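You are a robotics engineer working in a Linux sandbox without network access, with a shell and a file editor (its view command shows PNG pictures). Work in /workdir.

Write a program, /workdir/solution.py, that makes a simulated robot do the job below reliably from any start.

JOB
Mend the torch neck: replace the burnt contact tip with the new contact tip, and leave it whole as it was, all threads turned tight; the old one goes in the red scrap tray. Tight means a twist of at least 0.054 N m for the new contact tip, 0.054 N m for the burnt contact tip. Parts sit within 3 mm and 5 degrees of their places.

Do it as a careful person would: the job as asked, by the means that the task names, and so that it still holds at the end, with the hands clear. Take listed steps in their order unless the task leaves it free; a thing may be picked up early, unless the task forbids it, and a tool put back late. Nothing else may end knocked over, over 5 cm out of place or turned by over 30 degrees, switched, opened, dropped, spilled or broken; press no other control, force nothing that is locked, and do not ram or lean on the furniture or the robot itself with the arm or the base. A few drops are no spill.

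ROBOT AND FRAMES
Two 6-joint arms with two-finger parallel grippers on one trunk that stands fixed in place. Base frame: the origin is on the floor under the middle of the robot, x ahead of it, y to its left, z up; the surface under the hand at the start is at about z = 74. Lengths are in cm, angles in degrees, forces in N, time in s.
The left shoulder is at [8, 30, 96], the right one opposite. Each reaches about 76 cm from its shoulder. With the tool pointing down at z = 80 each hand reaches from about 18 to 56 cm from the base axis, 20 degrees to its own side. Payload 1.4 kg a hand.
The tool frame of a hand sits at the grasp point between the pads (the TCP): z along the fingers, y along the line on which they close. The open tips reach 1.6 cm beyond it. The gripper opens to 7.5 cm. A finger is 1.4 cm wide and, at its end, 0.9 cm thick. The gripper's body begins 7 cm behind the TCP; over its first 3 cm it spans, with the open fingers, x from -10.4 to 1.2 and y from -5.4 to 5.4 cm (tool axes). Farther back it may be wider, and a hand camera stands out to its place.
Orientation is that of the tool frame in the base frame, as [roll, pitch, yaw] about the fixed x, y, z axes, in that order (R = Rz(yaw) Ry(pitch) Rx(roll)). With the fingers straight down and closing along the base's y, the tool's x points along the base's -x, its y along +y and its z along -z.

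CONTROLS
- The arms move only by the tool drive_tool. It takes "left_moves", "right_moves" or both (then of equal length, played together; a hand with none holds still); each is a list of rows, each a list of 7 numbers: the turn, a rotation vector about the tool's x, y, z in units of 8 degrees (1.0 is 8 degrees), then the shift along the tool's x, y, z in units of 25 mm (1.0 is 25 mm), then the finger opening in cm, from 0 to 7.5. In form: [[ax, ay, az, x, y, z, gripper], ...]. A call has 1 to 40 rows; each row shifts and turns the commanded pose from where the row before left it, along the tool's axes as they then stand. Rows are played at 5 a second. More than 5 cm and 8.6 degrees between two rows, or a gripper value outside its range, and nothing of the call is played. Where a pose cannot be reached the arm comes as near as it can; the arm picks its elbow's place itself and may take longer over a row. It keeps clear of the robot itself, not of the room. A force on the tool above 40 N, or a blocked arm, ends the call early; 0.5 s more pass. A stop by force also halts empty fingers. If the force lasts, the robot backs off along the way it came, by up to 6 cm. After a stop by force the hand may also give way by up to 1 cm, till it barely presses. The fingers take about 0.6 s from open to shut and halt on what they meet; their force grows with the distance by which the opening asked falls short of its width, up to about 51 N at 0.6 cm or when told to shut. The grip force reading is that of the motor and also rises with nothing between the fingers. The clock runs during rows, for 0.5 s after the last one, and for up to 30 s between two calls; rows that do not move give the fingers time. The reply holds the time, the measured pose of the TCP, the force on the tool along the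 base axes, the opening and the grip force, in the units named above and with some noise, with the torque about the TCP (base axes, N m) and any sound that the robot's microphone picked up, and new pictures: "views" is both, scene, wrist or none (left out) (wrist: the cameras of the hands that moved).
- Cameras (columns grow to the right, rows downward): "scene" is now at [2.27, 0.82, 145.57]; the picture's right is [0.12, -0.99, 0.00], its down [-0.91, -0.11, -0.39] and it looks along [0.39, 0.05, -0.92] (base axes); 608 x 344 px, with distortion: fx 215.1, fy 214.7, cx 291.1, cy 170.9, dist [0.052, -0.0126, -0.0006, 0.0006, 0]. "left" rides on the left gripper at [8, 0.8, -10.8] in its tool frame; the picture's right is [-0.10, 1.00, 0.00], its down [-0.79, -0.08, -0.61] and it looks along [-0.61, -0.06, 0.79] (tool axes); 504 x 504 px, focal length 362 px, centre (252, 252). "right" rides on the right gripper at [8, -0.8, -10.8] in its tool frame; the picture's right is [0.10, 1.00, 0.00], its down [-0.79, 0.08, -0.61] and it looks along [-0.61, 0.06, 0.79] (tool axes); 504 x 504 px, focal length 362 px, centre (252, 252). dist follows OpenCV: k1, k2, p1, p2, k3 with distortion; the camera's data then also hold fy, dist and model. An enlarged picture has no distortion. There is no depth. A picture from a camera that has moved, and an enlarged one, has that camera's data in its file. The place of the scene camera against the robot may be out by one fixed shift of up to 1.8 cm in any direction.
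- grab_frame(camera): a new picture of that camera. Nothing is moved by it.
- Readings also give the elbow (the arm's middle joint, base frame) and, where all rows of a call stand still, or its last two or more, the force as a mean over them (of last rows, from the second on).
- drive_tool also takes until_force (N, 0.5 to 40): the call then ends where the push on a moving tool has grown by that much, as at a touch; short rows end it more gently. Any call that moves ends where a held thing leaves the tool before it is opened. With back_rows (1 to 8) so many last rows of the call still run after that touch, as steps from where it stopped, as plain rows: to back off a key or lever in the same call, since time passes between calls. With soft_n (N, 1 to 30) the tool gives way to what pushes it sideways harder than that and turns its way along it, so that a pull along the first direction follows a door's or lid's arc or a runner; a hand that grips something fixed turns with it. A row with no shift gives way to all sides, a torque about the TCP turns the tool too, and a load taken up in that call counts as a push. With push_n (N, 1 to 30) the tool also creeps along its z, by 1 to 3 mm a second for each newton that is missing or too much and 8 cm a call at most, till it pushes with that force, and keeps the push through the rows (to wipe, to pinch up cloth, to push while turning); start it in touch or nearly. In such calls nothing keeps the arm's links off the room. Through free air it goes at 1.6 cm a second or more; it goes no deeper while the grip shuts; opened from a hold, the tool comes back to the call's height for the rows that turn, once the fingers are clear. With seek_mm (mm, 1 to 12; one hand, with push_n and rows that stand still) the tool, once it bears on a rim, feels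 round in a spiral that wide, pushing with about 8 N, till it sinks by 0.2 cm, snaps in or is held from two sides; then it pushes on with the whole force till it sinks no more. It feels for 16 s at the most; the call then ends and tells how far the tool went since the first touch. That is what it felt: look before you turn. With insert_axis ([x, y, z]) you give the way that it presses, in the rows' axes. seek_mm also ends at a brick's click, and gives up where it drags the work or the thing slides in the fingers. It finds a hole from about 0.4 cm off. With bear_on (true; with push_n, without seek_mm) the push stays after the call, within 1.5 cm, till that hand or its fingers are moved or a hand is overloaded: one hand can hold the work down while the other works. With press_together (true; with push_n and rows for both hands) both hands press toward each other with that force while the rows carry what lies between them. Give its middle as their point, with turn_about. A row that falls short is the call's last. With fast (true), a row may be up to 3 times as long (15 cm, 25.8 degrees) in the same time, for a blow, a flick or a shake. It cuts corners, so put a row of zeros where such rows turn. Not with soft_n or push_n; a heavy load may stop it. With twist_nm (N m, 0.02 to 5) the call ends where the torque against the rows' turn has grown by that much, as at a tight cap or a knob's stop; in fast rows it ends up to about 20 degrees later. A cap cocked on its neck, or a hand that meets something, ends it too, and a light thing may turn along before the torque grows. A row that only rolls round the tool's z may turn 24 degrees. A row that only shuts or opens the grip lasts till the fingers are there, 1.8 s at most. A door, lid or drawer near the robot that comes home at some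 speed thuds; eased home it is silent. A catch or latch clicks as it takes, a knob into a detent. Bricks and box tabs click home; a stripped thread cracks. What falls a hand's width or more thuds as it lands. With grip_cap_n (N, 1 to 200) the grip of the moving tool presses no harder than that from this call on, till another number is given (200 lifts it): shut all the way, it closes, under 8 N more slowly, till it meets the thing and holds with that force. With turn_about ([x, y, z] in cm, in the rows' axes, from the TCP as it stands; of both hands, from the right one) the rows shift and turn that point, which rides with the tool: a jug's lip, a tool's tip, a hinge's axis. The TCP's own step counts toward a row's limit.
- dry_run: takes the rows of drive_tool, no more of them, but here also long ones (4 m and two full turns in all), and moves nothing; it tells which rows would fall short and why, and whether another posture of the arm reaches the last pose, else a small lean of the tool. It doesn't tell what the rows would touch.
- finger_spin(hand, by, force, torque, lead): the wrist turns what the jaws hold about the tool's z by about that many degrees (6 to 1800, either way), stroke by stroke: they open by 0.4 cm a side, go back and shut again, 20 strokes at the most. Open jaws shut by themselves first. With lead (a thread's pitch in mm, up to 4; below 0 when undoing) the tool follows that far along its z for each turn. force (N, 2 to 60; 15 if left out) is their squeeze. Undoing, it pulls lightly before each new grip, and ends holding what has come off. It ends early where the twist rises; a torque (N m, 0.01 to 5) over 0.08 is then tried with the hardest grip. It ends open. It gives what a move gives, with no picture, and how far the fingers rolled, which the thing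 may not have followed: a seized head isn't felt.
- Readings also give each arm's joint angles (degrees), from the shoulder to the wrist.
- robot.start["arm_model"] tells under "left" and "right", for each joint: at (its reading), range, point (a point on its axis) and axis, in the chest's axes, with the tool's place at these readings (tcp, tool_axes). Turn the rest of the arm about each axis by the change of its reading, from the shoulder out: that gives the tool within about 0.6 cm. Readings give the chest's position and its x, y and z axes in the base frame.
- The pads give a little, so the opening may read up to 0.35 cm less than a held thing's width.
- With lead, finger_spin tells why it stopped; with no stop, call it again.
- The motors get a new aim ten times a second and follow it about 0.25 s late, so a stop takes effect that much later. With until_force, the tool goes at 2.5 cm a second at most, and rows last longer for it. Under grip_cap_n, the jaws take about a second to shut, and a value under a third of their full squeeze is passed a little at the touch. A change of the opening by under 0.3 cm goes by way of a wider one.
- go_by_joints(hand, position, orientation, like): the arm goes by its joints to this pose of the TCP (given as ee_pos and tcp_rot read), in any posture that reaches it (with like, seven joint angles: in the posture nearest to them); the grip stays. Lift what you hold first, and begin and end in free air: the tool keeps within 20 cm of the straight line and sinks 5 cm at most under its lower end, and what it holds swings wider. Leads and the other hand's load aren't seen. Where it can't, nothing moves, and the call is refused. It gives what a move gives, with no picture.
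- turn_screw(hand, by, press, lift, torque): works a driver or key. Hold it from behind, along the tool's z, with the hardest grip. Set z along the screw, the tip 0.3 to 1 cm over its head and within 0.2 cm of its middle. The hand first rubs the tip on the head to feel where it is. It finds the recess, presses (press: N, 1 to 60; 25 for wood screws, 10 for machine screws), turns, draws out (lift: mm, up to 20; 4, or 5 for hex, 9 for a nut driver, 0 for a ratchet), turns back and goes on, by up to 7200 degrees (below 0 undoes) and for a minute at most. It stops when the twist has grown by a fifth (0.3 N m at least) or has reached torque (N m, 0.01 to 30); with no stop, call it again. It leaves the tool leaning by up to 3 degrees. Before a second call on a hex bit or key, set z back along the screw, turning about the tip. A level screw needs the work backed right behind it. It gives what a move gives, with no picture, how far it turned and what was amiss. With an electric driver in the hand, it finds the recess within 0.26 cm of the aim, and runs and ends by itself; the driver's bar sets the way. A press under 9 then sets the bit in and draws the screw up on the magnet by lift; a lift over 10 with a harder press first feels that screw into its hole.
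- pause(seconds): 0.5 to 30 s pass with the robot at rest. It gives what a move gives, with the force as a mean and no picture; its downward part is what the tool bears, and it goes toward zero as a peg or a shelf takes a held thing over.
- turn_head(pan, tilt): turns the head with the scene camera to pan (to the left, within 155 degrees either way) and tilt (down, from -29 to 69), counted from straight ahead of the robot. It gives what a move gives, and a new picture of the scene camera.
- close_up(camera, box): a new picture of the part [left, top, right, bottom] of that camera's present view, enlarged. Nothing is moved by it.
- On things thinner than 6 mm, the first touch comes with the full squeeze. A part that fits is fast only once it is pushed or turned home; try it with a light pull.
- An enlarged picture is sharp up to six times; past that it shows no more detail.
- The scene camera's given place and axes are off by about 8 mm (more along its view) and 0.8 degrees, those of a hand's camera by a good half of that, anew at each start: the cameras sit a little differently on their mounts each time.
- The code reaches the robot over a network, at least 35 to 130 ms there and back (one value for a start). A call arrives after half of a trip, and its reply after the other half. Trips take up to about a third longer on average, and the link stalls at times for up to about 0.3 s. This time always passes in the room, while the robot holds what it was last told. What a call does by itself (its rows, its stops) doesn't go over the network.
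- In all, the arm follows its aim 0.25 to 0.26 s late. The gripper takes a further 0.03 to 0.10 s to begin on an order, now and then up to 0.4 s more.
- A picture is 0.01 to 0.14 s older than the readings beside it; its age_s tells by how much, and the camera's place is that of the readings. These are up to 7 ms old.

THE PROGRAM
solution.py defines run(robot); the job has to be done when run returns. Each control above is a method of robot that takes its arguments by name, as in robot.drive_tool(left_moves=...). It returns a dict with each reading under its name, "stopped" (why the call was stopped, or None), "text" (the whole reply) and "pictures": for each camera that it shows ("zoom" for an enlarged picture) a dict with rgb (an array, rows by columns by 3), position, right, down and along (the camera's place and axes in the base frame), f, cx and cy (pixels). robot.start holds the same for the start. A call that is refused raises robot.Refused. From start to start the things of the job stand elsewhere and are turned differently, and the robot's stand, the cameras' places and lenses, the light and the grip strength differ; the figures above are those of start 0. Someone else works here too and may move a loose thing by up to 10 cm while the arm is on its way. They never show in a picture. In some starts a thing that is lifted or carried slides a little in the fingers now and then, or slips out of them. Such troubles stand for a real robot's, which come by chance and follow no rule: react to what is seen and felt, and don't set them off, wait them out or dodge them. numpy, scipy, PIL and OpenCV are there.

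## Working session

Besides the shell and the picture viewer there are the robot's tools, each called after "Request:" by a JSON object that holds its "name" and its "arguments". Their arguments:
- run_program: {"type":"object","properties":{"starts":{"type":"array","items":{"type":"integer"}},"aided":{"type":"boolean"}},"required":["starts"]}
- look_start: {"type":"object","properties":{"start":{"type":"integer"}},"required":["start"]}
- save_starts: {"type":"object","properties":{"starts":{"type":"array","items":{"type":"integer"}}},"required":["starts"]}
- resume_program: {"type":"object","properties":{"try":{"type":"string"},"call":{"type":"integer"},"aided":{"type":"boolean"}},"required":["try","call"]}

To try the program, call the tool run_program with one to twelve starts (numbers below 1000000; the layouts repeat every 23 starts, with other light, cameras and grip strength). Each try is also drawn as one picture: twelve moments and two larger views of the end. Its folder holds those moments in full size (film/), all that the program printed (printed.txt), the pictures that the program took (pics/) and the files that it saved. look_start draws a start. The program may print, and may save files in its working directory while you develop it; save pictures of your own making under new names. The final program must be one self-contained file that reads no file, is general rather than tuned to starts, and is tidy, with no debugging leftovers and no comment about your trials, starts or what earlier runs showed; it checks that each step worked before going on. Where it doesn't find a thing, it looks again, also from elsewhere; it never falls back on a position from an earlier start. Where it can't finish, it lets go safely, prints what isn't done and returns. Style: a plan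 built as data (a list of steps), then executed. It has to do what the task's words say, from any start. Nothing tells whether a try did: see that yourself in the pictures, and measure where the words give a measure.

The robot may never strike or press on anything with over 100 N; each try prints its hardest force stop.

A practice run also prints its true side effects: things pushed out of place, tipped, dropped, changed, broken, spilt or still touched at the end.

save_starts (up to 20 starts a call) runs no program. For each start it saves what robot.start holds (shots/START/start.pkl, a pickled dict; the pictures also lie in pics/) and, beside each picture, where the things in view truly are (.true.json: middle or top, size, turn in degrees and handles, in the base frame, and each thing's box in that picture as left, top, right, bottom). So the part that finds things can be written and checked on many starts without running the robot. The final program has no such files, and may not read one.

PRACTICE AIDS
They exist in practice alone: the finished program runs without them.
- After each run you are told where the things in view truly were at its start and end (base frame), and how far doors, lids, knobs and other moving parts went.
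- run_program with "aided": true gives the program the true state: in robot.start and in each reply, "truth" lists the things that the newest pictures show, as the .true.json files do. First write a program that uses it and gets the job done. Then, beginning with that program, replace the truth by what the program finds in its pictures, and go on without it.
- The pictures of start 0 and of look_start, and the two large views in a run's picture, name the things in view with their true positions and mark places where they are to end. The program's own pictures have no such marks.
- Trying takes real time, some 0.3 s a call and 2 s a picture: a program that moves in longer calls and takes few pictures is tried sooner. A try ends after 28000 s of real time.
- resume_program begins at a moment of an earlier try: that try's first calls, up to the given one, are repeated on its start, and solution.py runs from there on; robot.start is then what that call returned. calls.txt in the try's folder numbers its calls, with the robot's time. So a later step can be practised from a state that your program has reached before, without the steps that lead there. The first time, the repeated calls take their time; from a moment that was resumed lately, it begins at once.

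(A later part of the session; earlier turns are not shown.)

```bash
cd /workdir; cat src/e_hand.py
```

```text
# ---------------------------------------------------------------- the hand

HELD = np.array([0.0, 0.0, 1.0])    # the point between the pads through which a gripped part's axis runs
HOVER = 8.0                         # how far behind a grip the hand stops to look
CLEAR_VIEW = 0.62                   # a sighting of more than this quality is a sure one
# A fingertip and the edges of its outline, in the tool's frame with y counted outward from the pad.
FINGERTIP = np.array([0.68, 0.16, 1.42])
FINGER_EDGES = [((0.54, 0.005, 1.52), (-0.06, 0.005, 1.52), 12), ((0.64, 0.295, 1.29), (0.64, 0.46, 0.44), 12),
                ((0.68, 0.12, 1.415), (0.68, 0.22, 1.415), 7), ((0.65, 0.02, 1.39), (0.65, 0.07, 1.39), 4)]
# The wrist's motors don't roll with the tool: their centre in the tool's frame, and points on them (ahead, aside, up).
WRIST_CENTRE = np.array([-4.4, 0.0, -16.6])
WRIST = np.array([(x, *(radius * heading(yaw)[:2])) for yaw in range(0, 360, 20)
                  for x, radius in ((3, 4.3), (5, 4.3), (7, 4.3), (9, 4.3), (9, 2))]
                 + [4.5 * heading(yaw)[[0, 2, 1]] + (0, y, 7.4) for yaw in range(0, 360, 30) for y in (-4, 0, 4)])
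# Views of the neck for the calibration: yaw from the arm's bearing, lean, distance, height over the nozzle's foot.
CALIBRATION_VIEWS = [(0, 20, 5, 13), (-55, 15, 3, 10.5), (-75, 45, 6, 7.5), (-25, 25, 4, 9.6), (0, 45, 6, 7.5),
                     (75, 45, 6, 7.5), (55, 15, 3, 10.5), (25, 8, 3, 10.5), (0, 15, 3, 9.6)]


@functools.lru_cache(maxsize=None)
def hand_points(opening):
    """Points on the fingers, the gripper's body and the camera, in the tool's frame."""
    points = []
    for back in (0.1, 0.8, 1.6, 2.6, 3.6, 4.6, 5.6, 6.6, 7.6):
        for x in np.linspace(-0.7 - 1.18 * back, 0.7, 2 + int(1.2 * back)):
            points += [(x, side * (opening / 2 + y), 1.6 - back) for y in (0, 0.9 + 0.18 * back) for side in (-1, 1)]
    points += itertools.product(np.linspace(-10.4, 1.2, 9), np.linspace(-5.4, 5.4, 9), (-6.5, -10))
    points += [3.5 * heading(yaw) + [-4.4, 0, z] for yaw in range(0, 360, 36) for z in range(-12, -22, -2)]
    points += itertools.product((6.9, 8.6, 10.3), (-2.5, -0.8, 0.8, 2.5), (-9.9, -11.6, -13.3))
    points += itertools.product((2.5, 4, 5.5), (-1.2, 1.2), (-11,))
    return np.array(points, float)


def upright(hold, foot, yaw):
    """The tool pose in which a held part stands upright with its foot at this point."""
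    return pose(turn(UP * math.radians(yaw)), foot) @ np.linalg.inv(hold.frame())


def lean_of(hold):
    """The tool's lean at which a held part is upright."""
    return math.degrees(math.atan2(-hold.axis[0], -hold.axis[2]))


def skew(part, yaw):
    """By how many degrees a lying part's axis is off a yaw."""
    return 0 if part.place.standing() else wrapped(2 * (yaw_of(part.place.axis) - yaw)) / 2


def grip_pose(part, yaw, lean):
    """The tool pose for gripping a part; for a lying one the yaw is drawn onto its axis."""
    lowest = 0.6 * math.cos(math.radians(lean)) + 0.7 * abs(math.sin(math.radians(lean)))
    rise = 0 if part.place.standing() else max(0, lowest + 0.08 - part.shape.radius)
    return tool_pose(part.place.at(part.grip) + rise * UP, yaw + skew(part, yaw), lean, HELD)


def pinches(part, bearing):
    """Where (cost, point, yaw, opening) the fingers could close on a part. On a lying one they may close at an angle,
    which turns it, or on its two ends."""
    shape, place = part.shape, part.place
    shares = [0.5] if place.standing() else [0.5, 0.3, 0.7, 0.13, 0.85]
    for share, yaw in itertools.product(shares, bearing + np.arange(-120, 121, 10)):
        point, off = place.at(share * shape.length), math.radians(abs(skew(part, yaw)))
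        if off < math.radians(52):
            opening = (2 * shape.radius + 1.8 * math.sin(off)) / math.cos(off) + 1.5
            for aside in (0, -0.6, 0.6):
                yield 2 * off ** 2 + 3 * abs(share - 0.5) + abs(aside), point + aside * heading(yaw + 90), yaw, min(7.5, opening)
        elif off >= math.radians(85) and share == 0.5:
            for aside in (0, -0.5, 0.5):
                yield 0.3 * shape.length + abs(aside), point + aside * heading(yaw), yaw, min(7.5, shape.length + 1.8)


def pokes(part, bearing, way):
    """Where (cost, point, yaw, opening) the shut fingers could stand to push a lying part along a way."""
    half, across = part.shape.length / 2, np.cross(UP, way)
    behind = part.place.at(half) - way * (abs(way @ part.place.axis) * half + part.shape.radius + 1.2)
    width = abs(across @ part.place.axis) * half + 0.6
    for share, offset in itertools.product((0, -0.5, 0.5, -1, 1), range(-120, 121, 20)):
        yield abs(share) * width, behind + share * width * across, bearing + offset, 0


class Hand(Arm):
    """An arm that knows the bench: it keeps clear of things, looks at parts, and picks them up."""

    def __init__(self, robot, side, bench):
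        super().__init__(robot, side)
        self.bench = bench
        self.part = self.hold = None    # the loose part in the fingers, and its pose in the tool's frame
        self.gripped_at = 0.0           # the yaw at which that part was picked up
        self.calibrated = False
        outward = 1 if side == "left" else -1
        self.rest_q = self.solve(tool_pose([30, 40 * outward, TABLE + 24], 22 * outward, 20))

    # -- keeping clear of things

    def outline(self):
        points = hand_points(round(self.opening, 1))
        if self.part is None:
            return points
        return np.vstack([points, self.part.shape.hull(self.hold.origin, self.hold.axis)[:, ::3].reshape(-1, 3)])

    def wrist(self, tool):
        centre = apply(tool, WRIST_CENTRE)
        aside = heading(self.bearing(centre) + 90)
        ahead = unit(np.cross(tool[:3, 2], aside))
        return centre + WRIST @ [ahead, aside, np.cross(ahead, aside)]

    def clearance(self, q):
        tool = self.tool(q)
        points = np.vstack([apply(tool, self.outline()), self.wrist(tool)])
        return min(self.bench.distances(points).min(), points[:, 2].min() - TABLE)

    def room(self, tool, opening, skip=()):
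        """The hand's clearance in a pose, as a share of what is wanted; little is wanted near the grip."""
        points = np.vstack([apply(tool, hand_points(round(opening, 1))), self.wrist(tool)])
        far = np.linalg.norm(points - apply(tool, HELD), axis=1)
        heights = np.where(far > max(4, opening / 2 + 1.6), points[:, 2] - TABLE, np.inf)
        gaps = np.minimum(self.bench.distances(points, skip), heights)
        return (gaps / np.minimum(0.3 + 0.12 * far, 1.5)).min()

    def raised(self, q, level):
        """A posture over this one in which all of the hand is above a level; failing that, the same posture."""
        tool = self.tool(q)
        bearing = self.bearing(tool[:3, 3])
        for tilt, out in ((0, 0), (8, 0), (0, 3), (16, 0), (-8, 3), (24, 0), (0, 7), (32, 0), (45, 0), (30, -5)):
            tilted = swung(tool, tool[:3, 3], heading(bearing - 90) * math.radians(tilt))
            lift = level - apply(tilted, self.outline())[:, 2].min()
            if tilt == 0 and lift <= 0:
                break
            found = self.solve(shifted(tilted, max(lift, 0) * UP + out * heading(bearing)), q, margin=2)
            if found is not None:
                return found
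        return q

    def route(self, goal, wanted=1.5, pace=1.0):
        """A path to a posture with the wanted clearance, or None: up, over all things, and slowly down;
        if need be, by way of the middle of the reach."""
        wanted = min(wanted, self.clearance(self.q) - 0.3, self.clearance(goal) - 0.3)
        gap = min(0.3, self.body_gap(self.q) - 0.3)
        middles = [[]] + [[np.array([bearing, 22, 62, 75, 90, 0])] for bearing in ((self.q + goal)[0] / 2, self.q[0], goal[0])]
        for middle, level in itertools.product(middles, TABLE + np.array([8.5, 12, 15.5, 19, 23])):
            stops = [self.q, self.raised(self.q, level), *middle, self.raised(goal, level), goal]
            path = []
            for a, b, share in zip(stops, stops[1:], [pace] * (len(stops) - 2) + [pace / 2]):
                path += [] if a is b else self.sweep(a, b, share) + [b]
            if all(self.clearance(q) > wanted and self.body_gap(q) > gap for q in path):
                return path
        return None

    def travel(self, goal):
        """Go to a posture; a hand that is hemmed in creeps out with less clearance."""
        path = self.route(goal) or self.route(goal, 0.7, 0.5) or self.route(goal, 0.3, 0.3)
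        if path is None:
            raise Trouble("the %s hand has no free way" % self.side)
        self.follow(path)
        note("arrived", off=round(np.linalg.norm((self.tool() - self.tool(goal))[:3, 3]), 2))
        if np.linalg.norm((self.tool() - self.tool(goal))[:3, 3]) > 4:
            raise Trouble("something holds up the %s hand" % self.side)

    def go(self, tool):
        goal = self.solve(tool)
        if goal is None:
            raise Trouble("a place is out of the %s arm's reach" % self.side)
        self.travel(goal)

    def resting(self):
        return np.abs(self.q - self.rest_q).max() < 5

    def rest(self):
        if not self.resting():
            self.travel(self.rest_q)

    def widest_turn(self, poses, most, opening, aside=0):
        """The widest span of yaws, up to `most` degrees, in which the hand can take all of `poses(yaw)`; or None.
        Its middle is to be about `aside` degrees off the arm's bearing."""
        best = self.bearing(poses(0)[0][:3, 3]) + aside

        @functools.lru_cache(maxsize=None)
        def works(yaw):
            tools = poses(best + yaw)
            return all(self.room(tool, opening) > 0.6 and self.solve(tool, margin=4) is not None for tool in tools)
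        for span in range(most, -1, -20):
            for middle in sorted(range(-120, 121, 10), key=abs):
                if all(works(yaw) for yaw in range(middle - span // 2, middle + span // 2 + 1, 10)):
                    return best + middle - span // 2, best + middle + span // 2
        return None

    # -- looking

    def look_from(self, point, yaw, lean):
        """Bring the hand to a point, with as little more than this lean as its reach allows; whether it could be done."""
        goals = (self.solve(tool_pose(point, yaw, lean + more)) for more in range(0, 41, 5))
        goal = next((goal for goal in goals if goal is not None and self.clearance(goal) > 1.0), None)
        path = None if goal is None else self.route(goal)
        if path is not None:
            self.follow(path)
        return path is not None

    def hidden(self, points):
        """Which points, in the hand camera's frame, the gripper hides."""
        share = np.linspace(0.01, 0.7, 70)[:, None]
        x, y, z = np.moveaxis(apply(self.eye(), points[:, None] * (1 - share)), -1, 0)
        back, out = 1.65 - z, np.abs(y) - self.opening / 2
        finger = (back > 0) & (out > 0.04) & (out < 0.4 + 0.25 * back) & (x < 0.75) & (x > -0.7 - 1.18 * back)
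        return (finger | ((z < -5.8) & (x < 1.3) & (np.abs(y) < 5.5))).any(1)

    def sight(self, shape, colour, guess, reach, doubt, frame=None):
        """Find a part within `reach` cm and about `doubt` degrees of a guess, or None. Both are in the
        room's frame, unless the camera's pose in another frame is given."""
        frame = self.camera() if frame is None else frame
        guess = guess.moved(np.linalg.inv(frame))
        origin = guess.origin
        if reach > 0.8:
            picture = self.snap()
            origin, score = match(shape, picture, colour(picture), origin, guess.axis, reach)
            if score < 0.25:
                return None
        picture = self.zoom(shape.hull(origin, guess.axis))
        origin, score = match(shape, picture, colour(picture), origin, guess.axis, 0.8)
        found = fit(shape, picture, origin, guess.axis, doubt, self.hidden)
        note("sight", arm=self, picture=picture, found=found, shape=shape, guess=guess, score=score)
        return found.moved(frame) if found.quality > 0.45 and score > 0.15 else None

    def examine(self, part, around, reach):
        """Look for a part, standing or lying, within `reach` cm of a point; its pose in the room, or None."""
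        for guesses in self.bench.candidates(part, self.snap())[:3]:
            if np.linalg.norm((guesses[0].at(part.shape.middle) - around)[:2]) > reach:
                continue
            lying = [guess for guess in guesses if not guess.standing()]
            turned = [guess for guess in lying if guess.axis @ lying[0].axis < 0]
            chosen = [guess for guess in guesses if guess.standing() or guess in lying[:1] + turned[:1]]
            seen = [guess.moved(np.linalg.inv(self.camera())) for guess in chosen]
            picture = self.zoom([part.shape.hull(guess.origin, guess.axis) for guess in seen], 6)
            colour, best = part.colour(picture), Sighting(around, UP, 0.45)
            for guess, start in zip(chosen, seen):
                origin = match(part.shape, picture, colour, start.origin, start.axis, 1.0)[0]
                found = fit(part.shape, picture, origin, start.axis, 2 if guess.standing() else 6, self.hidden)
                note("sight", arm=self, picture=picture, found=found, shape=part.shape, guess=start, score=guess.quality)
                found = found.moved(self.camera())
                middle = found.at(part.shape.middle)
                rise, along = (middle - guess.at(part.shape.middle))[2], middle - self.camera()[:3, 3]
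                # A picture tells little along its ray, least of all where a part merges with its shadow.
                grounded = middle - along * rise / along[2]
                if not -0.9 < rise < 1.7:
                    found = Sighting(grounded - part.shape.middle * guess.axis, guess.axis, min(found.quality, CLEAR_VIEW))
                elif not guess.standing() and self.bench.distances(np.array([grounded, middle - rise * UP]), [part]).min() > 0:
                    found = Sighting(grounded - part.shape.middle * found.axis, found.axis, found.quality)
                if found.quality > best.quality and abs(rise) < 3.5:
                    best = found
                if best.quality > 0.72:
                    break
            if best.quality > 0.45:
                return best
        return None

    def check_hold(self):
        """See how the held part sits in the fingers now; whether it could be made out."""
        shape, middle = self.part.shape, self.hold.at(self.part.grip)
        for reach, swing in ((0.8, 0), (2.5, 0), (2.5, 20), (2.5, -20), (2.5, 40), (2.5, -40)):
            self.feel()
            guess = self.hold.moved(swung(np.eye(4), middle, [0, math.radians(swing), 0]))
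            found = self.sight(shape, self.part.colour, guess, reach, 10, self.eye())
            if found is not None and abs(found.at(self.part.grip)[1]) < 0.4:
                self.hold = found
                return True
        return False

    def feel(self):
        """Make sure that the held part is still between the pads."""
        if self.opening < 0.5:
            name, self.part = self.part.name, None
            raise Trouble("the %s slipped out of the fingers" % name)

    # -- calibration

    def watch_fingertips(self, evidence):
        """Each fingertip of the open hand in the tool's frame, and the ray along which the hand camera sees it.
        The evidence adds up from view to view, since only what lies behind the fingers changes."""
        fingertips = []
        for side in (-1, 1):
            in_tool = pose(np.diag([1, side, 1]), [0, side * 3.75, 0])
            finger = np.linalg.inv(self.mount) @ in_tool
            picture = self.zoom(apply(finger, FINGERTIP), most=4.5)
            down, right = np.gradient(cv2.GaussianBlur(picture["rgb"].astype(np.float32), (0, 0), 1.1), axis=(0, 1))
            size = len(down)
            for a, b, count in FINGER_EDGES:
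                points = pixel(picture, apply(finger, np.linspace(a, b, count))) - pixel(picture, apply(finger, FINGERTIP))
                x, y = unit(points[-1] - points[0]).tolist()
                edge = np.linalg.norm(down * x - right * y, axis=2) - np.linalg.norm(right * x + down * y, axis=2)
                edge = np.pad(np.log1p(np.maximum(edge, 0) / 2), size)
                for column, row in np.rint(points).astype(int) + size:
                    evidence[side] += edge[row:row + size, column:column + size]
            at = np.unravel_index(np.argmax(evidence[side]), (size, size))
            note("fingertip", side_=side, at=at, top=evidence[side].max())
            fingertips.append((apply(in_tool, FINGERTIP), ray(picture, at[::-1])))
        return fingertips

    def fit_errors(self, views, fingertips, shape):
        """Fit the arm's errors to its views of the upright neck and of its own fingertips.
        Returns by how many times their usual error each view and the worse fingertip miss."""
        def misses(errors):
            eye, out = self.eye(errors), []
            for q, slack, seen in views:
                found = seen.moved(self.tool(q, slack, errors) @ eye)
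                out.append((found.at(shape.middle) - self.bench.neck - shape.middle * UP) / 0.08)
                out.append(np.degrees(found.axis[:2]) / (0.3 if shape is NOZZLE else 1.0))
            for end, direction in fingertips:
                end = apply(np.linalg.inv(eye), end)
                out.append((end[:2] - direction[:2] * end[2]) / 0.015)
            return np.concatenate(out + [errors / ERROR_SIZE])
        result = least_squares(misses, np.zeros(len(ERROR_SIZE)), loss="soft_l1", f_scale=2.0, max_nfev=40)
        self.errors, left = result.x, np.abs(result.fun[:-len(ERROR_SIZE)])
        note("calibrate", errors=result.x, rest=result.fun[:-len(result.x)])
        return left[:-4].reshape(-1, 5).max(1), left[-4:].max()

    def calibrate(self):
        """Look at the neck from all sides, to learn where the hand and its camera truly are."""
        neck = self.bench.neck
        shape, colour = (NOZZLE, copper) if self.bench.on_neck(self.bench.nozzle) else (HOLDER, brass)
        views, misses, finger_miss, evidence = [], np.zeros(0), 0, {-1: 0, 1: 0}
        self.errors = np.zeros(len(ERROR_SIZE))
        self.fingers(7.5)
        fingertips = self.watch_fingertips(evidence)
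        for offset, lean, distance, height in CALIBRATION_VIEWS:
            yaw = self.bearing(neck) + offset
            if not self.look_from(neck + UP * (height if views else max(height, 13)) - distance * heading(yaw), yaw, lean):
                continue
            if len(views) < 4 or finger_miss > 4:
                fingertips = self.watch_fingertips(evidence)
            seen = self.sight(shape, colour, Sighting(neck, UP), 2.5 if views else 7, 8)
            if seen is not None:
                views.append((self.q, self.slack, seen.moved(np.linalg.inv(self.camera()))))
                misses, finger_miss = self.fit_errors(views, fingertips, shape)
        if (misses < 3).sum() < 4 or finger_miss > 8:
            raise Trouble("the %s hand's views of the neck and of its fingers don't agree" % self.side)
        self.calibrated = True

    # -- gripping

    def can_shut(self, part, tool, opening):
        """Whether nothing but a part is between the open fingers in a pose."""
        between = [(x, y, 1.3) for x in (-0.6, 0.6) for y in np.linspace(-opening / 2, opening / 2, 19)]
        return self.bench.on_neck(part) or self.bench.distances(apply(tool, between), [part]).min() > 0

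    def grips(self, part, skip):
        """The ways (cost, yaw, lean) in which the hand could grip a part and touch nothing but the parts in `skip`."""
        place, opening = part.place, 2 * part.shape.radius + 2.2
        bearing = self.bearing(part.middle())
        if place.standing():
            choices = itertools.product(bearing + np.arange(-105, 106, 15), (15, 22, 30, 38, 45, 52))
        else:
            choices = itertools.product(yaw_of(place.axis) + np.array([0, 180]), (-28, -15, 0, 15, 30, 40, 50))
        for yaw, lean in choices:
            tool = grip_pose(part, yaw, lean)
            room = min(self.room(backed(tool, back), opening, skip) for back in (0, 2, 4, 6, HOVER))
            for back in (0, HOVER):
                line = np.linspace(part.middle(), apply(backed(tool, back), self.eye()[:3, 3]), 20)[2:]
                room = min(room, 0.6 + self.bench.distances(line, skip).min() / 2)
            held_at = lean if part is self.bench.burnt else lean_of(place.moved(np.linalg.inv(tool)))
            if room > 0.4 and self.can_shut(part, tool, opening):
                cost = abs(held_at - 15) / 25 + (held_at < -30) + (wrapped(yaw - bearing) / 70) ** 2
                cost += 2 * sum(hand is self and abs(wrapped(yaw - y)) < 20 and abs(lean - l) < 10 for hand, y, l in part.tried)
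                yield cost + 6 * max(0, 1.3 - room) ** 2, yaw, lean

    def descents(self, part, stands):
        """The ways (cost, tool pose, opening) in which the hand could come straight down to some stands by a part."""
        for cost, point, yaw, opening in stands(part, self.bearing(part.middle())):
            if self.bench.distances(point[None], [part])[0] < 0.3:
                continue
            for lean, roll in itertools.product((-28, -15, 0, 15, 28, 40), (0, -12, 12) + (() if opening else (-26, 26, -40, 40))):
                tool = swung(tool_pose(point, yaw, lean, HELD), point, heading(yaw) * math.radians(roll))
                rise = max(0, part.floor() + 0.15 - apply(tool, hand_points(round(opening, 1))[:8])[:, 2].min())
                tool = shifted(tool, rise * UP)
                room = self.room(tool, opening) if rise < 0.55 or not opening else 0
                if room > 0.45 and self.room(shifted(tool, 2 * UP), opening) > 0.45 and self.can_shut(part, tool, opening):
                    yield cost + abs(roll) / 20 + rise + 8 * max(0, 1.1 - room) ** 2, tool, opening

    def can_shift(self, thing, tool, opening, shift):
        """Whether the hand can come down to a pose, take a thing by a shift, at that shift's height, and draw back."""
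        end = shifted(tool, shift * (1 - UP))
        stops = [end, backed(end, 5), shifted(tool, 5 * UP), shifted(tool, shift)]
        tools = stops + [shifted(tool, shift * [share, share, 1]) for share in (0.75, 0.5, 0.25)]
        return all(self.room(t, opening, [thing]) > 0.45 for t in tools) and all(self.solve(t) is not None for t in stops)

    def shut_at(self, tool):
        """Come straight down to a pose and shut the fingers there."""
        self.anchor()
        self.slide(shifted(tool, 0.5 * UP), 0.5)
        self.settle(tool, HELD, (0.25, 0.2, 0.12, 2.5, 4), 4)
        if self.grip:
            self.fingers(0, 8)

    def lifted(self, part, tool):
        """Where the hand takes a part that it has gripped."""
        return shifted(tool, 8.5 * UP) if self.bench.on_neck(part) else shifted(backed(tool, 5), 2 * UP)

    def close_in(self, part, yaw, lean):
        """From the hover, bring the fingers round a part, watching it all the way, and shut them."""
        def look():
            found = self.sight(part.shape, part.colour, part.place, 0.8, 2 if part.place.standing() else 6)
            if found is None:
                raise Trouble("the %s is not where it was" % part.name)
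            part.place = found
            return grip_pose(part, yaw, lean)
        tolerance = (0.2, 0.1, 0.2, 2.5, 6) if part.place.standing() else (0.25, 0.15, 0.1, 2.5, 4)
        self.anchor()
        self.slide(backed(grip_pose(part, yaw, lean), 3.5), 0.8)
        self.slide(look(), 0.5)
        for _ in range(3):
            target = look()
            if np.abs(self.miss(target, HELD, tolerance)[0]).max() < 1.3:
                break
            self.settle(target, HELD, tolerance, 4)
        hold = part.place.moved(np.linalg.inv(self.tool()))
        note("centred", off=hold.at(part.grip) - HELD)
        if abs(hold.at(part.grip)[1]) > 0.5:
            raise Trouble("the fingers can't be brought round the %s" % part.name)
        self.fingers(2 * part.shape.radius + 0.7, 2, grip_cap_n=200)
        self.fingers(0)
        self.check_grip(part)
        hold.origin[1] -= hold.at(part.grip)[1]
        self.part, self.hold, self.gripped_at = part, hold, self.yaw()

    def check_grip(self, part):
        """Make sure that the pads hold a part and nothing else with it."""
        if not -0.5 < self.opening - 2 * part.shape.radius < 0.09:
            raise Trouble("the fingers did not close on the %s alone" % part.name)

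    def pull(self, height, enough, gently=False):
        """Pull upward with growing force, by aiming up to `height` cm higher; whether the hand rose `enough`.
        A gentle pull ends as soon as the hand's lag and the force together show that it is held."""
        start, q = self.tool(), self.q
        aims = self.led(self.line(shifted(start, (height - 0.01) * UP), 0.2))
        for last in range(3, len(aims) + 1, 3):
            self.send(aims[last - 3:last] + [aims[last - 1]])
            aimed, rose = 0.2 * last, (self.tool() - start)[2, 3]
            note("pull", aim=round(aimed, 1), rose=round(rose, 2), force=self.force)
            if rose > enough:
                return True
            if gently and aimed - rose - 0.05 * self.force[2] > 0.5 + 0.4 * aimed:
                break
        self.send([q])
        return False

    def comes_free(self):
        """Whether what the fingers hold follows a light pull."""
        return self.pull(1.8, 0.65, gently=True)

    def let_go(self, back=5.0):
        """Open the fingers a little and draw them back from what they held, as far as the arm reaches."""
        self.anchor()
        self.fingers(min(7.5, self.opening + 2.2) if self.grip < 1 else self.grip)
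        if self.part is not None:
            self.part.turned += self.yaw() - self.gripped_at
        self.part = None
        tools = [backed(self.tool(), far) for far in np.arange(back, -0.5, -1)]
        self.slide(next((tool for tool in tools if self.solve(tool, self.q, margin=1) is not None), tools[-1]), 0.8)

    def laid(self, point, yaw, lean):
        """The tool pose in which the held part just touches down, with its middle over a point."""
        tool = tool_pose(point, yaw, lean)
        middle, lowest = apply(tool, self.hold.at(self.part.shape.middle)), apply(tool, self.outline())[:, 2].min()
        return shifted(tool, point - [middle[0], middle[1], lowest])

    def ways_down(self, point, leans, rise, aside=0):
        """The yaws and leans for putting the held part down at a point from `rise` cm over it, the best first.
        The yaw is to be about `aside` degrees off the arm's bearing."""
        choices = itertools.product(range(-90, 91, 15), leans)
        for offset, lean in sorted(choices, key=lambda choice: abs(abs(choice[0]) - aside) + 2 * abs(choice[1] - leans[0])):
            yaw = self.bearing(point) + offset
            tool = self.laid(point, yaw, lean)
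            tools = [tool, shifted(tool, 5 * UP), shifted(tool, rise * UP), backed(tool, 5), backed(tool, rise)]
            if all(self.room(t, self.opening + 2) > 0.9 and self.solve(t) is not None for t in tools):
                yield yaw, lean
```

```bash
cd /workdir; cat src/head.py src/a_base.py src/d_eye.py; cat src/z_tray.py; cat tools/final.sh tools/build.sh tools/sum.sh
```

```text
"""Replace the burnt contact tip of a torch neck with the new one.

The job is the list PLAN at the end of this file. Each of its steps has an action and a test of whether it is done;
run() always takes the first step that is not done, so that after a slip or a miss it goes on from where things are.

The head camera finds the things on the bench. The hand camera, once calibrated on the neck, fits models of the
turned parts to its pictures, and the joints are nudged against their friction till the part is where it should be.
Lengths are in cm, angles in degrees unless radians are named, and forces in N.
"""
import collections
import functools
import itertools
import math

import cv2
import numpy as np
from scipy.ndimage import gaussian_filter1d
from scipy.optimize import least_squares
from scipy.spatial.transform import Rotation

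UP = np.array([0.0, 0.0, 1.0])
TABLE = 74.0


class Trouble(Exception):
    """A step did not work out."""


# ---------------------------------------------------------------- geometry

def unit(v):
    return v / np.linalg.norm(v, axis=-1, keepdims=True)


def turn(vector):
    """Rotation matrix of a rotation vector in radians."""
    return cv2.Rodrigues(np.array(vector, float))[0]


def turn_vector(matrix):
    return Rotation.from_matrix(matrix).as_rotvec()


def pose(rotation, position):
    out = np.eye(4)
    out[:3, :3], out[:3, 3] = rotation, position
    return out


def apply(frame, points):
    return np.asarray(points) @ frame[:3, :3].T + frame[:3, 3]


def shifted(frame, shift):
    return pose(frame[:3, :3], frame[:3, 3] + shift)


def swung(frame, pivot, vector):
    """The frame turned about a point of the room."""
    rotation = turn(vector)
    return pose(rotation @ frame[:3, :3], pivot + rotation @ (frame[:3, 3] - pivot))


def blend(a, b, share):
    rotation = a[:3, :3] @ turn(share * turn_vector(a[:3, :3].T @ b[:3, :3]))
    return pose(rotation, a[:3, 3] + share * (b[:3, 3] - a[:3, 3]))


def heading(yaw):
    return np.array([math.cos(math.radians(yaw)), math.sin(math.radians(yaw)), 0.0])


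def yaw_of(vector):
    return math.degrees(math.atan2(vector[1], vector[0]))


def wrapped(degrees):
    return (degrees + 180) % 360 - 180


def flat_pose(point, yaw):
    """A frame that lies on the bench."""
    return pose(turn(UP * math.radians(yaw)), [point[0], point[1], TABLE])


def backed(tool, distance):
    return shifted(tool, -distance * tool[:3, 2])


def tool_pose(point, yaw, lean, held=(0.0, 0.0, 0.0)):
    """Fingers down, leaning toward yaw, with the tool's point `held` at `point`."""
    rotation = turn(UP * math.radians(yaw)) @ turn([0, -math.radians(lean), 0]) @ np.diag([-1.0, 1.0, -1.0])
    return pose(rotation, np.asarray(point) - rotation @ held)


def angle(a, b):
    return math.degrees(math.acos(np.clip(unit(a) @ unit(b), -1, 1)))


def camera_pose(picture):
    axes = np.array([picture["right"], picture["down"], picture["along"]]).T
    return pose(Rotation.from_matrix(axes).as_matrix(), picture["position"])


def pixel(picture, points):
    """Array indices (column, row) of points given in the camera's frame."""
    flat = points[..., :2] / points[..., 2:]
    k = picture.get("dist", (0, 0))
    r2 = (flat ** 2).sum(-1, keepdims=True)
    flat = flat * (1 + k[0] * r2 + k[1] * r2 ** 2)
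    return flat * [picture["f"], picture.get("fy", picture["f"])] + [picture["cx"] - 0.5, picture["cy"] - 0.5]


def ray(picture, pixels):
    """Directions (z = 1) in the camera's frame of pixels of an undistorted picture."""
    flat = (np.asarray(pixels, float) + 0.5 - [picture["cx"], picture["cy"]]) / picture["f"]
    return np.concatenate([flat, np.ones_like(flat[..., :1])], -1)


def ground(picture, pixels, level):
    """Where the rays of pixels meet a level plane."""
    camera = picture["camera"]
    rays = ray(picture, pixels) @ camera[:3, :3].T
    return camera[:3, 3] + rays * (level - camera[2, 3]) / np.minimum(rays[..., 2:], -1e-3)



def spot(shape, picture, colour):
    """Poses in the room, standing or lying on the bench, in which a part would explain a patch of its colour.
    For each patch a list of them, the likeliest first; the quality is the overlap with the patch."""
    to_camera, patches = np.linalg.inv(picture["camera"]), []
    for blob in blobs(colour):
        middle, guesses = blob.mean(0), []
        for axis in [UP] + [heading(yaw) for yaw in range(0, 360, 6)]:
            level = TABLE + (shape.middle if axis[2] else shape.radius)
            guess = Sighting(ground(picture, middle, level) - shape.middle * axis, axis)
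            seen = guess.moved(to_camera)
            span = shape.length * picture["f"] / max(seen.at(shape.middle)[2], 8)
            if np.ptp(blob, axis=0).max() > 1.4 * span or len(blob) < 0.05 * span ** 2:
                continue
            size = int(3 * span)
            mask = shape.mask(picture, seen.origin, seen.axis, (size, size), size / 2 - middle)
            if not mask.any():
                continue
            centre = np.argwhere(mask).mean(0)[::-1]
            columns, rows = np.clip(np.rint(blob - middle + centre), 0, size - 1).astype(int).T
            shared = mask[rows, columns].sum()
            origin = ground(picture, middle - centre + size / 2, level) - shape.middle * axis
            guesses.append(Sighting(origin, axis, shared / (len(blob) + mask.sum() - shared) + 0.1 * axis[2]))
        if guesses:
            patches.append(sorted(guesses, key=lambda guess: -guess.quality))
    return patches


# ---------------------------------------------------------------- the bench

NECK_HEIGHT = 10.4     # of the nozzle's foot over the bench; the heights below are counted from that foot
MOUTH_HEIGHT = 3.2     # where the holder's threaded bore opens
SEAT_HEIGHT = 2.4      # the foot of a tip that is screwed home
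LOOSE_HEIGHT = 0.5     # the foot of a nozzle that has not been pushed home
CLEAR_HEIGHT = 9.2     # the foot of a part that can be carried off sideways
TRAY_SIZE = np.array([6.5, 4.5, 2.8])
TRAY_FLOOR = 0.4
ROLLING_ROOM = 15.5    # how far from the bench's edge a part is best put down
# Boxes (two corners, rounding) in a frame that has its origin under the neck and its x toward the clamp.
FIXTURE = [((2.3, -3.8, 0), (13.7, 3.8, 1.2), 0), ((6, -1.6, 0), (16, 1.6, 6), 0),
           ((0, -0.8, 2.8), (7, 0.8, 5.2), 0.7), ((-0.8, -0.8, 4), (0.8, 0.8, 9), 0.7),
           ((-1.25, -1.25, 8), (1.25, 1.25, 11.6), 1.1), ((-0.7, -0.7, 10), (0.7, 0.7, 13.7), 0.6),
           ((-18, -1.6, 0), (-10, 1.6, 0.8), 0), ((-16, -1.6, 0), (-12, 1.6, 1.4), 0)]
TRAY_WALLS = [((-6.5, -4.5, 0), (6.5, -3.9, 2.8), 0), ((-6.5, 3.9, 0), (6.5, 4.5, 2.8), 0),
              ((-6.5, -4.5, 0), (-5.9, 4.5, 2.8), 0), ((5.9, -4.5, 0), (6.5, 4.5, 2.8), 0)]
# The leaflet, in a frame at the lower edge of its large blue drawing: x up its slope, z out of its face.
LEAFLET = [((-3, -12.5, -6), (30, 30, 0), 0)]
LEAFLET_SLOPE = 54
# The top view of the bench: its corner (x, y), the size of a cell, and the number of cells.
MAP_CORNER, MAP_CELL, MAP_CELLS = np.array([10.0, -48.0]), 0.25, (300, 384)


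class Part:
    """A loose part. `place` is its pose in the room, or None while it is in the hand or lost."""

    def __init__(self, name, shape, colour, grip):
        self.name, self.shape, self.colour, self.grip = name, shape, colour, grip
        self.place = None
        self.likely = []        # places at which the head sees something like the part
        self.doubted = False    # whether it has been reached for in vain
        self.tried = []         # the grips of those tries
        self.turned = 0.0       # by how much it has been turned about the upright by the hands

    def middle(self):
        return self.place.at(self.shape.middle)

    def floor(self):
        """The level on which it rests."""
        return self.place.origin[2] if self.place.standing() else self.middle()[2] - self.shape.radius


def box_distances(points, frame, boxes):
    """How far each point is from the nearest of some boxes; less than 0 inside one."""
    low, high, rounding = (np.reshape(column, (len(boxes), -1, 1)) for column in zip(*boxes))
    local = frame[:3, :3].T @ (points - frame[:3, 3]).T
    out = np.maximum(low - local, local - high) + rounding
    return (np.sqrt((np.maximum(out, 0) ** 2).sum(1)) + np.minimum(out.max(1), 0) - rounding[:, 0]).min(0)


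def cell_of(points):
    cells = np.rint((np.asarray(points)[..., :2] - MAP_CORNER) / MAP_CELL).astype(int)
    return np.clip(cells, 0, np.subtract(MAP_CELLS, 1))


def top_view(picture, image, level):
    """An image laid onto a level plane, as a map of the bench; 0 where the picture does not reach."""
    cells = np.moveaxis(np.indices(MAP_CELLS), 0, -1) * MAP_CELL + MAP_CORNER
    points = apply(np.linalg.inv(picture["camera"]), np.dstack([cells, np.full(MAP_CELLS, level)]))
    points[..., 2] = np.maximum(points[..., 2], 0.1)
    at = np.clip(pixel(picture, points), -9, 9999).astype(np.float32)
    return cv2.remap(image.astype(np.float32), at[..., 0], at[..., 1], cv2.INTER_LINEAR)


def brink(bare):
    """A map of how much too near each place is to the bench's edge for a part that may roll."""
    top = (bare > 0).astype(np.uint8)
    cv2.fillConvexPoly(top, cv2.convexHull(cv2.findNonZero(top)), 1)
    return np.maximum(ROLLING_ROOM - cv2.distanceTransform(top, cv2.DIST_L2, 5) * MAP_CELL, 0)


def rectangle(picture, blob, level):
    """Middle, length, width and yaw of the rectangle round a patch that lies at this level."""
    centre, (a, b), yaw = cv2.minAreaRect(ground(picture, blob, level)[:, :2].astype(np.float32))
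    return np.r_[centre, level], max(a, b), min(a, b), yaw + (90 if b > a else 0)


class Bench:
    """What is known of the things on the bench, and how far points are from them."""

    def __init__(self):
        self.neck = self.fixture = self.tray = self.leaflet = None
        self.nozzle = Part("nozzle", NOZZLE, copper, 2.4)
        self.burnt = Part("burnt tip", TIP, sooty, 2.35)
        self.new = Part("new tip", TIP, copper, 2.35)
        self.parts = [self.nozzle, self.burnt, self.new]

    def on_neck(self, part):
        if part.place is None or part.place.origin[2] < self.neck[2] - 1.5:
            return False
        return np.linalg.norm((part.place.origin - self.neck)[:2]) < 0.8

    def in_tray(self, point, margin=0.0):
        return (np.abs(apply(np.linalg.inv(self.tray), point)[:2]) < TRAY_SIZE[:2] - margin).all()

    def distances(self, points, skip=()):
        """How far each point is from the nearest thing; the bench top itself is left out."""
        solids = [(self.fixture, FIXTURE), (self.tray, TRAY_WALLS), (self.leaflet, LEAFLET)]
        for part in self.parts:
            if part.place is not None and part not in skip:
                r = part.shape.radius
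                solids.append((part.place.frame(), [((-r, -r, -0.2), (r, r, part.shape.length + 0.1), 0.8 * r)]))
        known = [box_distances(points, frame, boxes) for frame, boxes in solids if frame is not None and boxes not in skip]
        return functools.reduce(np.minimum, known, np.full(len(points), np.inf))

    # -- finding things in a picture

    def find_neck(self, picture):
        """The neck is where a copper nozzle stands over the end of a blue plate."""
        best, colour, to_camera = 0.35, copper(picture), np.linalg.inv(picture["camera"])
        for blob in blobs(plate_blue(picture), 15):
            centre, length, width, yaw = rectangle(picture, blob, TABLE + 0.8)
            for way in (yaw, yaw + 180) if 9.5 < length < 12.5 and 2.8 < width < 8.7 else ():
                foot = centre - 8 * heading(way) + (NECK_HEIGHT - 0.8) * UP
                guess = Sighting(foot, UP).moved(to_camera)
                origin, score = match(NOZZLE, picture, colour, guess.origin, guess.axis, 3.0)
                score -= 0.1 * abs(width - 7.3)
                if score > best:
                    middle = pixel(picture, origin + NOZZLE.middle * guess.axis)
                    best, self.neck = score, ground(picture, middle, foot[2] + NOZZLE.middle) - NOZZLE.middle * UP
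                    self.fixture = flat_pose(self.neck, way)
        note("neck", neck=self.neck, score=best)
        return self.neck is not None

    def find_leaflet(self, picture):
        """The leaflet shows by the nearest of the long blue strips in its drawings."""
        strips = [rectangle(picture, blob, TABLE + 2.3) for blob in blobs(plate_blue(picture))]
        strips = [s for s in strips if 11.5 < s[1] < 15.5 and 2.2 < s[2] < 5.5
                  and np.linalg.norm(apply(np.linalg.inv(self.fixture), s[0]) - [8, 0, 0]) > 7]
        if strips:
            centre, _, width, yaw = min(strips, key=lambda strip: np.linalg.norm(strip[0][:2]))
            yaw += 90 if heading(yaw + 90) @ centre > 0 else -90
            slope = turn(UP * math.radians(yaw)) @ turn([0, -math.radians(LEAFLET_SLOPE), 0])
            self.leaflet = pose(slope, centre - width / 2 * heading(yaw))

    def find_tray(self, picture):
        """Lay the tray's outline over the red in the picture; what is dark may hide a part of it."""
        red = tray_red(picture)
        evidence = top_view(picture, red - (1 - red) * (1 - sooty(picture)), TABLE + 1.5)
        evidence = cv2.GaussianBlur(evidence, (0, 0), 0.7 / MAP_CELL)
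        cells = (np.moveaxis(np.indices((65, 65)), 0, -1) - 32) * MAP_CELL
        best, tray = 0.4, None
        for yaw in range(0, 180, 5):
            inside = (np.abs(cells @ flat_pose(UP, yaw)[:2, :2]) < TRAY_SIZE[:2]).all(2).astype(np.float32)
            score = cv2.filter2D(evidence, -1, inside / inside.sum(), borderType=cv2.BORDER_CONSTANT)
            at = np.unravel_index(np.argmax(score), score.shape)
            if score[at] > best:
                best, tray = score[at], flat_pose(MAP_CORNER + np.array(at) * MAP_CELL, yaw)
        note("tray", tray=tray if tray is None else np.r_[tray[:2, 3], yaw_of(tray[:3, 0])], score=best)
        self.tray = self.tray if tray is None else tray
        return tray is not None

    def candidates(self, part, picture, colour=None):
        """The patches of a picture that may be this part, loose on the bench; the likeliest first."""
        colour, patches = part.colour(picture) if colour is None else colour, []
        mounted = [(other.shape, other.place) for other in self.parts if self.on_neck(other)]
        for shape, place in [(HOLDER, Sighting(self.neck, UP))] + mounted:
            seen = place.moved(np.linalg.inv(picture["camera"]))
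            if seen.at(shape.length)[2] > 3:
                mask = shape.mask(picture, seen.origin, seen.axis, colour.shape, outline=shape.solid)
                colour = colour * (1 - cv2.dilate(mask, np.ones((3, 3), np.uint8)))
        for guesses in spot(part.shape, picture, colour):
            middle = guesses[0].at(part.shape.middle)
            if guesses[0].quality > 0.4 and np.linalg.norm(middle - self.neck) < 40:
                if not self.drawn(picture, middle) and not self.screened(picture, middle):
                    patches.append(guesses)
        return sorted(patches, key=lambda guesses: -guesses[0].quality)

    def screened(self, picture, point):
        """Whether what seems to lie at a point is a piece of the fixture in front of it."""
        line = np.linspace(point, picture["camera"][:3, 3], 150)
        return box_distances(line[line[:, 2] > TABLE + 1.6], self.fixture, FIXTURE).min() < -0.45

    def drawn(self, picture, point):
        """Whether what seems to lie at a point is a drawing in the leaflet."""
        if self.leaflet is None:
            return False
        eye, end = apply(np.linalg.inv(self.leaflet), [picture["camera"][:3, 3], point])
        if end[2] > 0.3 or eye[2] < 1:
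            return False
        return LEAFLET[0][0][1] < (eye + (end - eye) * eye[2] / (eye[2] - end[2]))[1] < LEAFLET[0][1][1]

    def bare(self, picture):
        """A map of how far each place of the bench is from the nearest edge or thing."""
        rgb = cv2.GaussianBlur(balanced(picture), (0, 0), 0.8)
        grey = rgb.mean(2)
        slope = np.hypot(*np.gradient(np.log(grey + 10)))
        plain = (slope < 0.025) & (np.ptp(rgb, axis=2) < 0.2 * grey) & (grey > 0.55 * np.median(grey))
        labels = cv2.connectedComponents((top_view(picture, plain, TABLE) > 0.5).astype(np.uint8), connectivity=4)[1]
        near = labels[tuple(cell_of([self.neck + 10 * heading(yaw) for yaw in range(0, 360, 5)]).T)]
        bench = labels == np.bincount(near, near > 0).argmax()
        return cv2.distanceTransform(bench.astype(np.uint8), cv2.DIST_L2, 5) * MAP_CELL


# dev set-up: a part is let fall along the tray's wall or into the tray, and fetched again
import random as _random
_W = dict(drops=0, rng=None)
def _drop(job):
    bench = job.bench
    rng = _W["rng"] = _W["rng"] or _random.Random(repr(job.robot.start["left_ee_pos"]) + str(SALT))
    part = _W["part"] = _W.get("part") or getattr(bench, rng.choice(WHICH))
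    job.fetch(part); hand = job.hand; hand.check_hold(); job.lift_off_neck()
    log("HOOK fetched", part.name, "after", _W["drops"])
    if _W["drops"] == len(KINDS):
        _W["drops"] += 1
        return job.put_down()
    r, inside = part.shape.radius, KINDS[_W["drops"]] == "in"
    for k in range(900):
        side, gap, t = rng.randrange(4), r + rng.uniform(0.2, 0.8), rng.uniform(-0.7, 0.7)
        loc = [(6.5 + gap, t * 4.5), (-6.5 - gap, t * 4.5), (t * 6.5, 4.5 + gap), (t * 6.5, -4.5 - gap)][side]
        point = apply(bench.tray, [*loc, 0]); yaw = yaw_of(bench.tray[:3, 0]) + (90 if side < 2 else 0) + rng.choice([0, 180])
        if inside:
            point, yaw = apply(bench.tray, [rng.uniform(-2.5, 2.5), rng.uniform(-1, 1), 0.4]), rng.uniform(0, 360)
        elif bench.distances(point[None] + r * UP)[0] < r or box_distances(point[None], bench.fixture, FIXTURE)[0] > 4 + k / 60: continue
        lean = lean_of(hand.hold) + rng.choice([-1, 1]) * rng.choice([45, 55, 70, 85])
        if not -30 < lean < 62: continue
        tools = [hand.laid(point + h * UP, yaw, lean) for h in (0.3, 1.2, 2.2, 3)]
        tool = next((t for t in tools if hand.room(t, 2 * r + 1.2) > 0.7 and hand.solve(t) is not None and hand.solve(shifted(t, 5 * UP)) is not None), None)
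        if tool is None or hand.route(hand.solve(shifted(tool, 5 * UP))) is None: continue
        hand.go(shifted(tool, 5 * UP)); hand.anchor(); hand.slide(tool, 0.5)
        hand.fingers(2 * r + 1.2); hand.part = part.place = None
        hand.slide(shifted(tool, 5 * UP), 0.8)
        _W["drops"] += 1; log("HOOK dropped", "in" if inside else "by", "tray", point)
        return job.recover()
    raise Trouble("no place to drop")
PLAN[2] = PLAN[2]._replace(done=lambda job: bool(_W["rng"]) or not (job.bench.on_neck(job.bench.nozzle) or job.hand.part is job.bench.nozzle))
PLAN[4:-1] = [Step("drop", _drop, lambda job: _W["drops"] > len(KINDS))]
ATTEMPTS, SALT, KINDS, WHICH = 11, 1, ["by", "in"], ["new", "nozzle"]
#!/bin/bash
# final.sh : the finished program, without the notes
cd /workdir; cat src/head.py src/a_base.py src/b_arm.py src/c_fit.py src/d_eye.py src/e_hand.py src/f_job.py | grep -vE '^\s*note\(' | python3 -c "
import sys,re
s=re.sub(r'\n{4,}','\n\n\n',sys.stdin.read()).rstrip()+'\n'
open('solution.py','w').write(s)"; python3 -m py_compile solution.py; grep -n "note(" solution.py; wc solution.py
#!/bin/bash
# build.sh file... : dev build with debug hooks
cd /workdir; cat src/a_base.py src/dbg.py src/b_arm.py src/c_fit.py src/d_eye.py $(ls src/e_hand.py src/f_job.py 2>/dev/null) "$@" > solution.py; python3 -m py_compile solution.py
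#!/bin/bash
# sum.sh RUNPREFIX : short summary of every try
for d in /workdir/runs/$1_start*; do echo "== $(basename $d) $(grep -E '^(Done|Not done)' $d/printed.txt | cut -c1-60) $(tail -1 $d/log.txt | cut -d' ' -f1-2)"; grep -E "TROUBLE|ELSEWHERE|thud|crack|stopped|HOOK${2:+|$2}" $d/log.txt | grep -v "TROUBLE what=the .* arm stopped" | cut -c1-150; done
```

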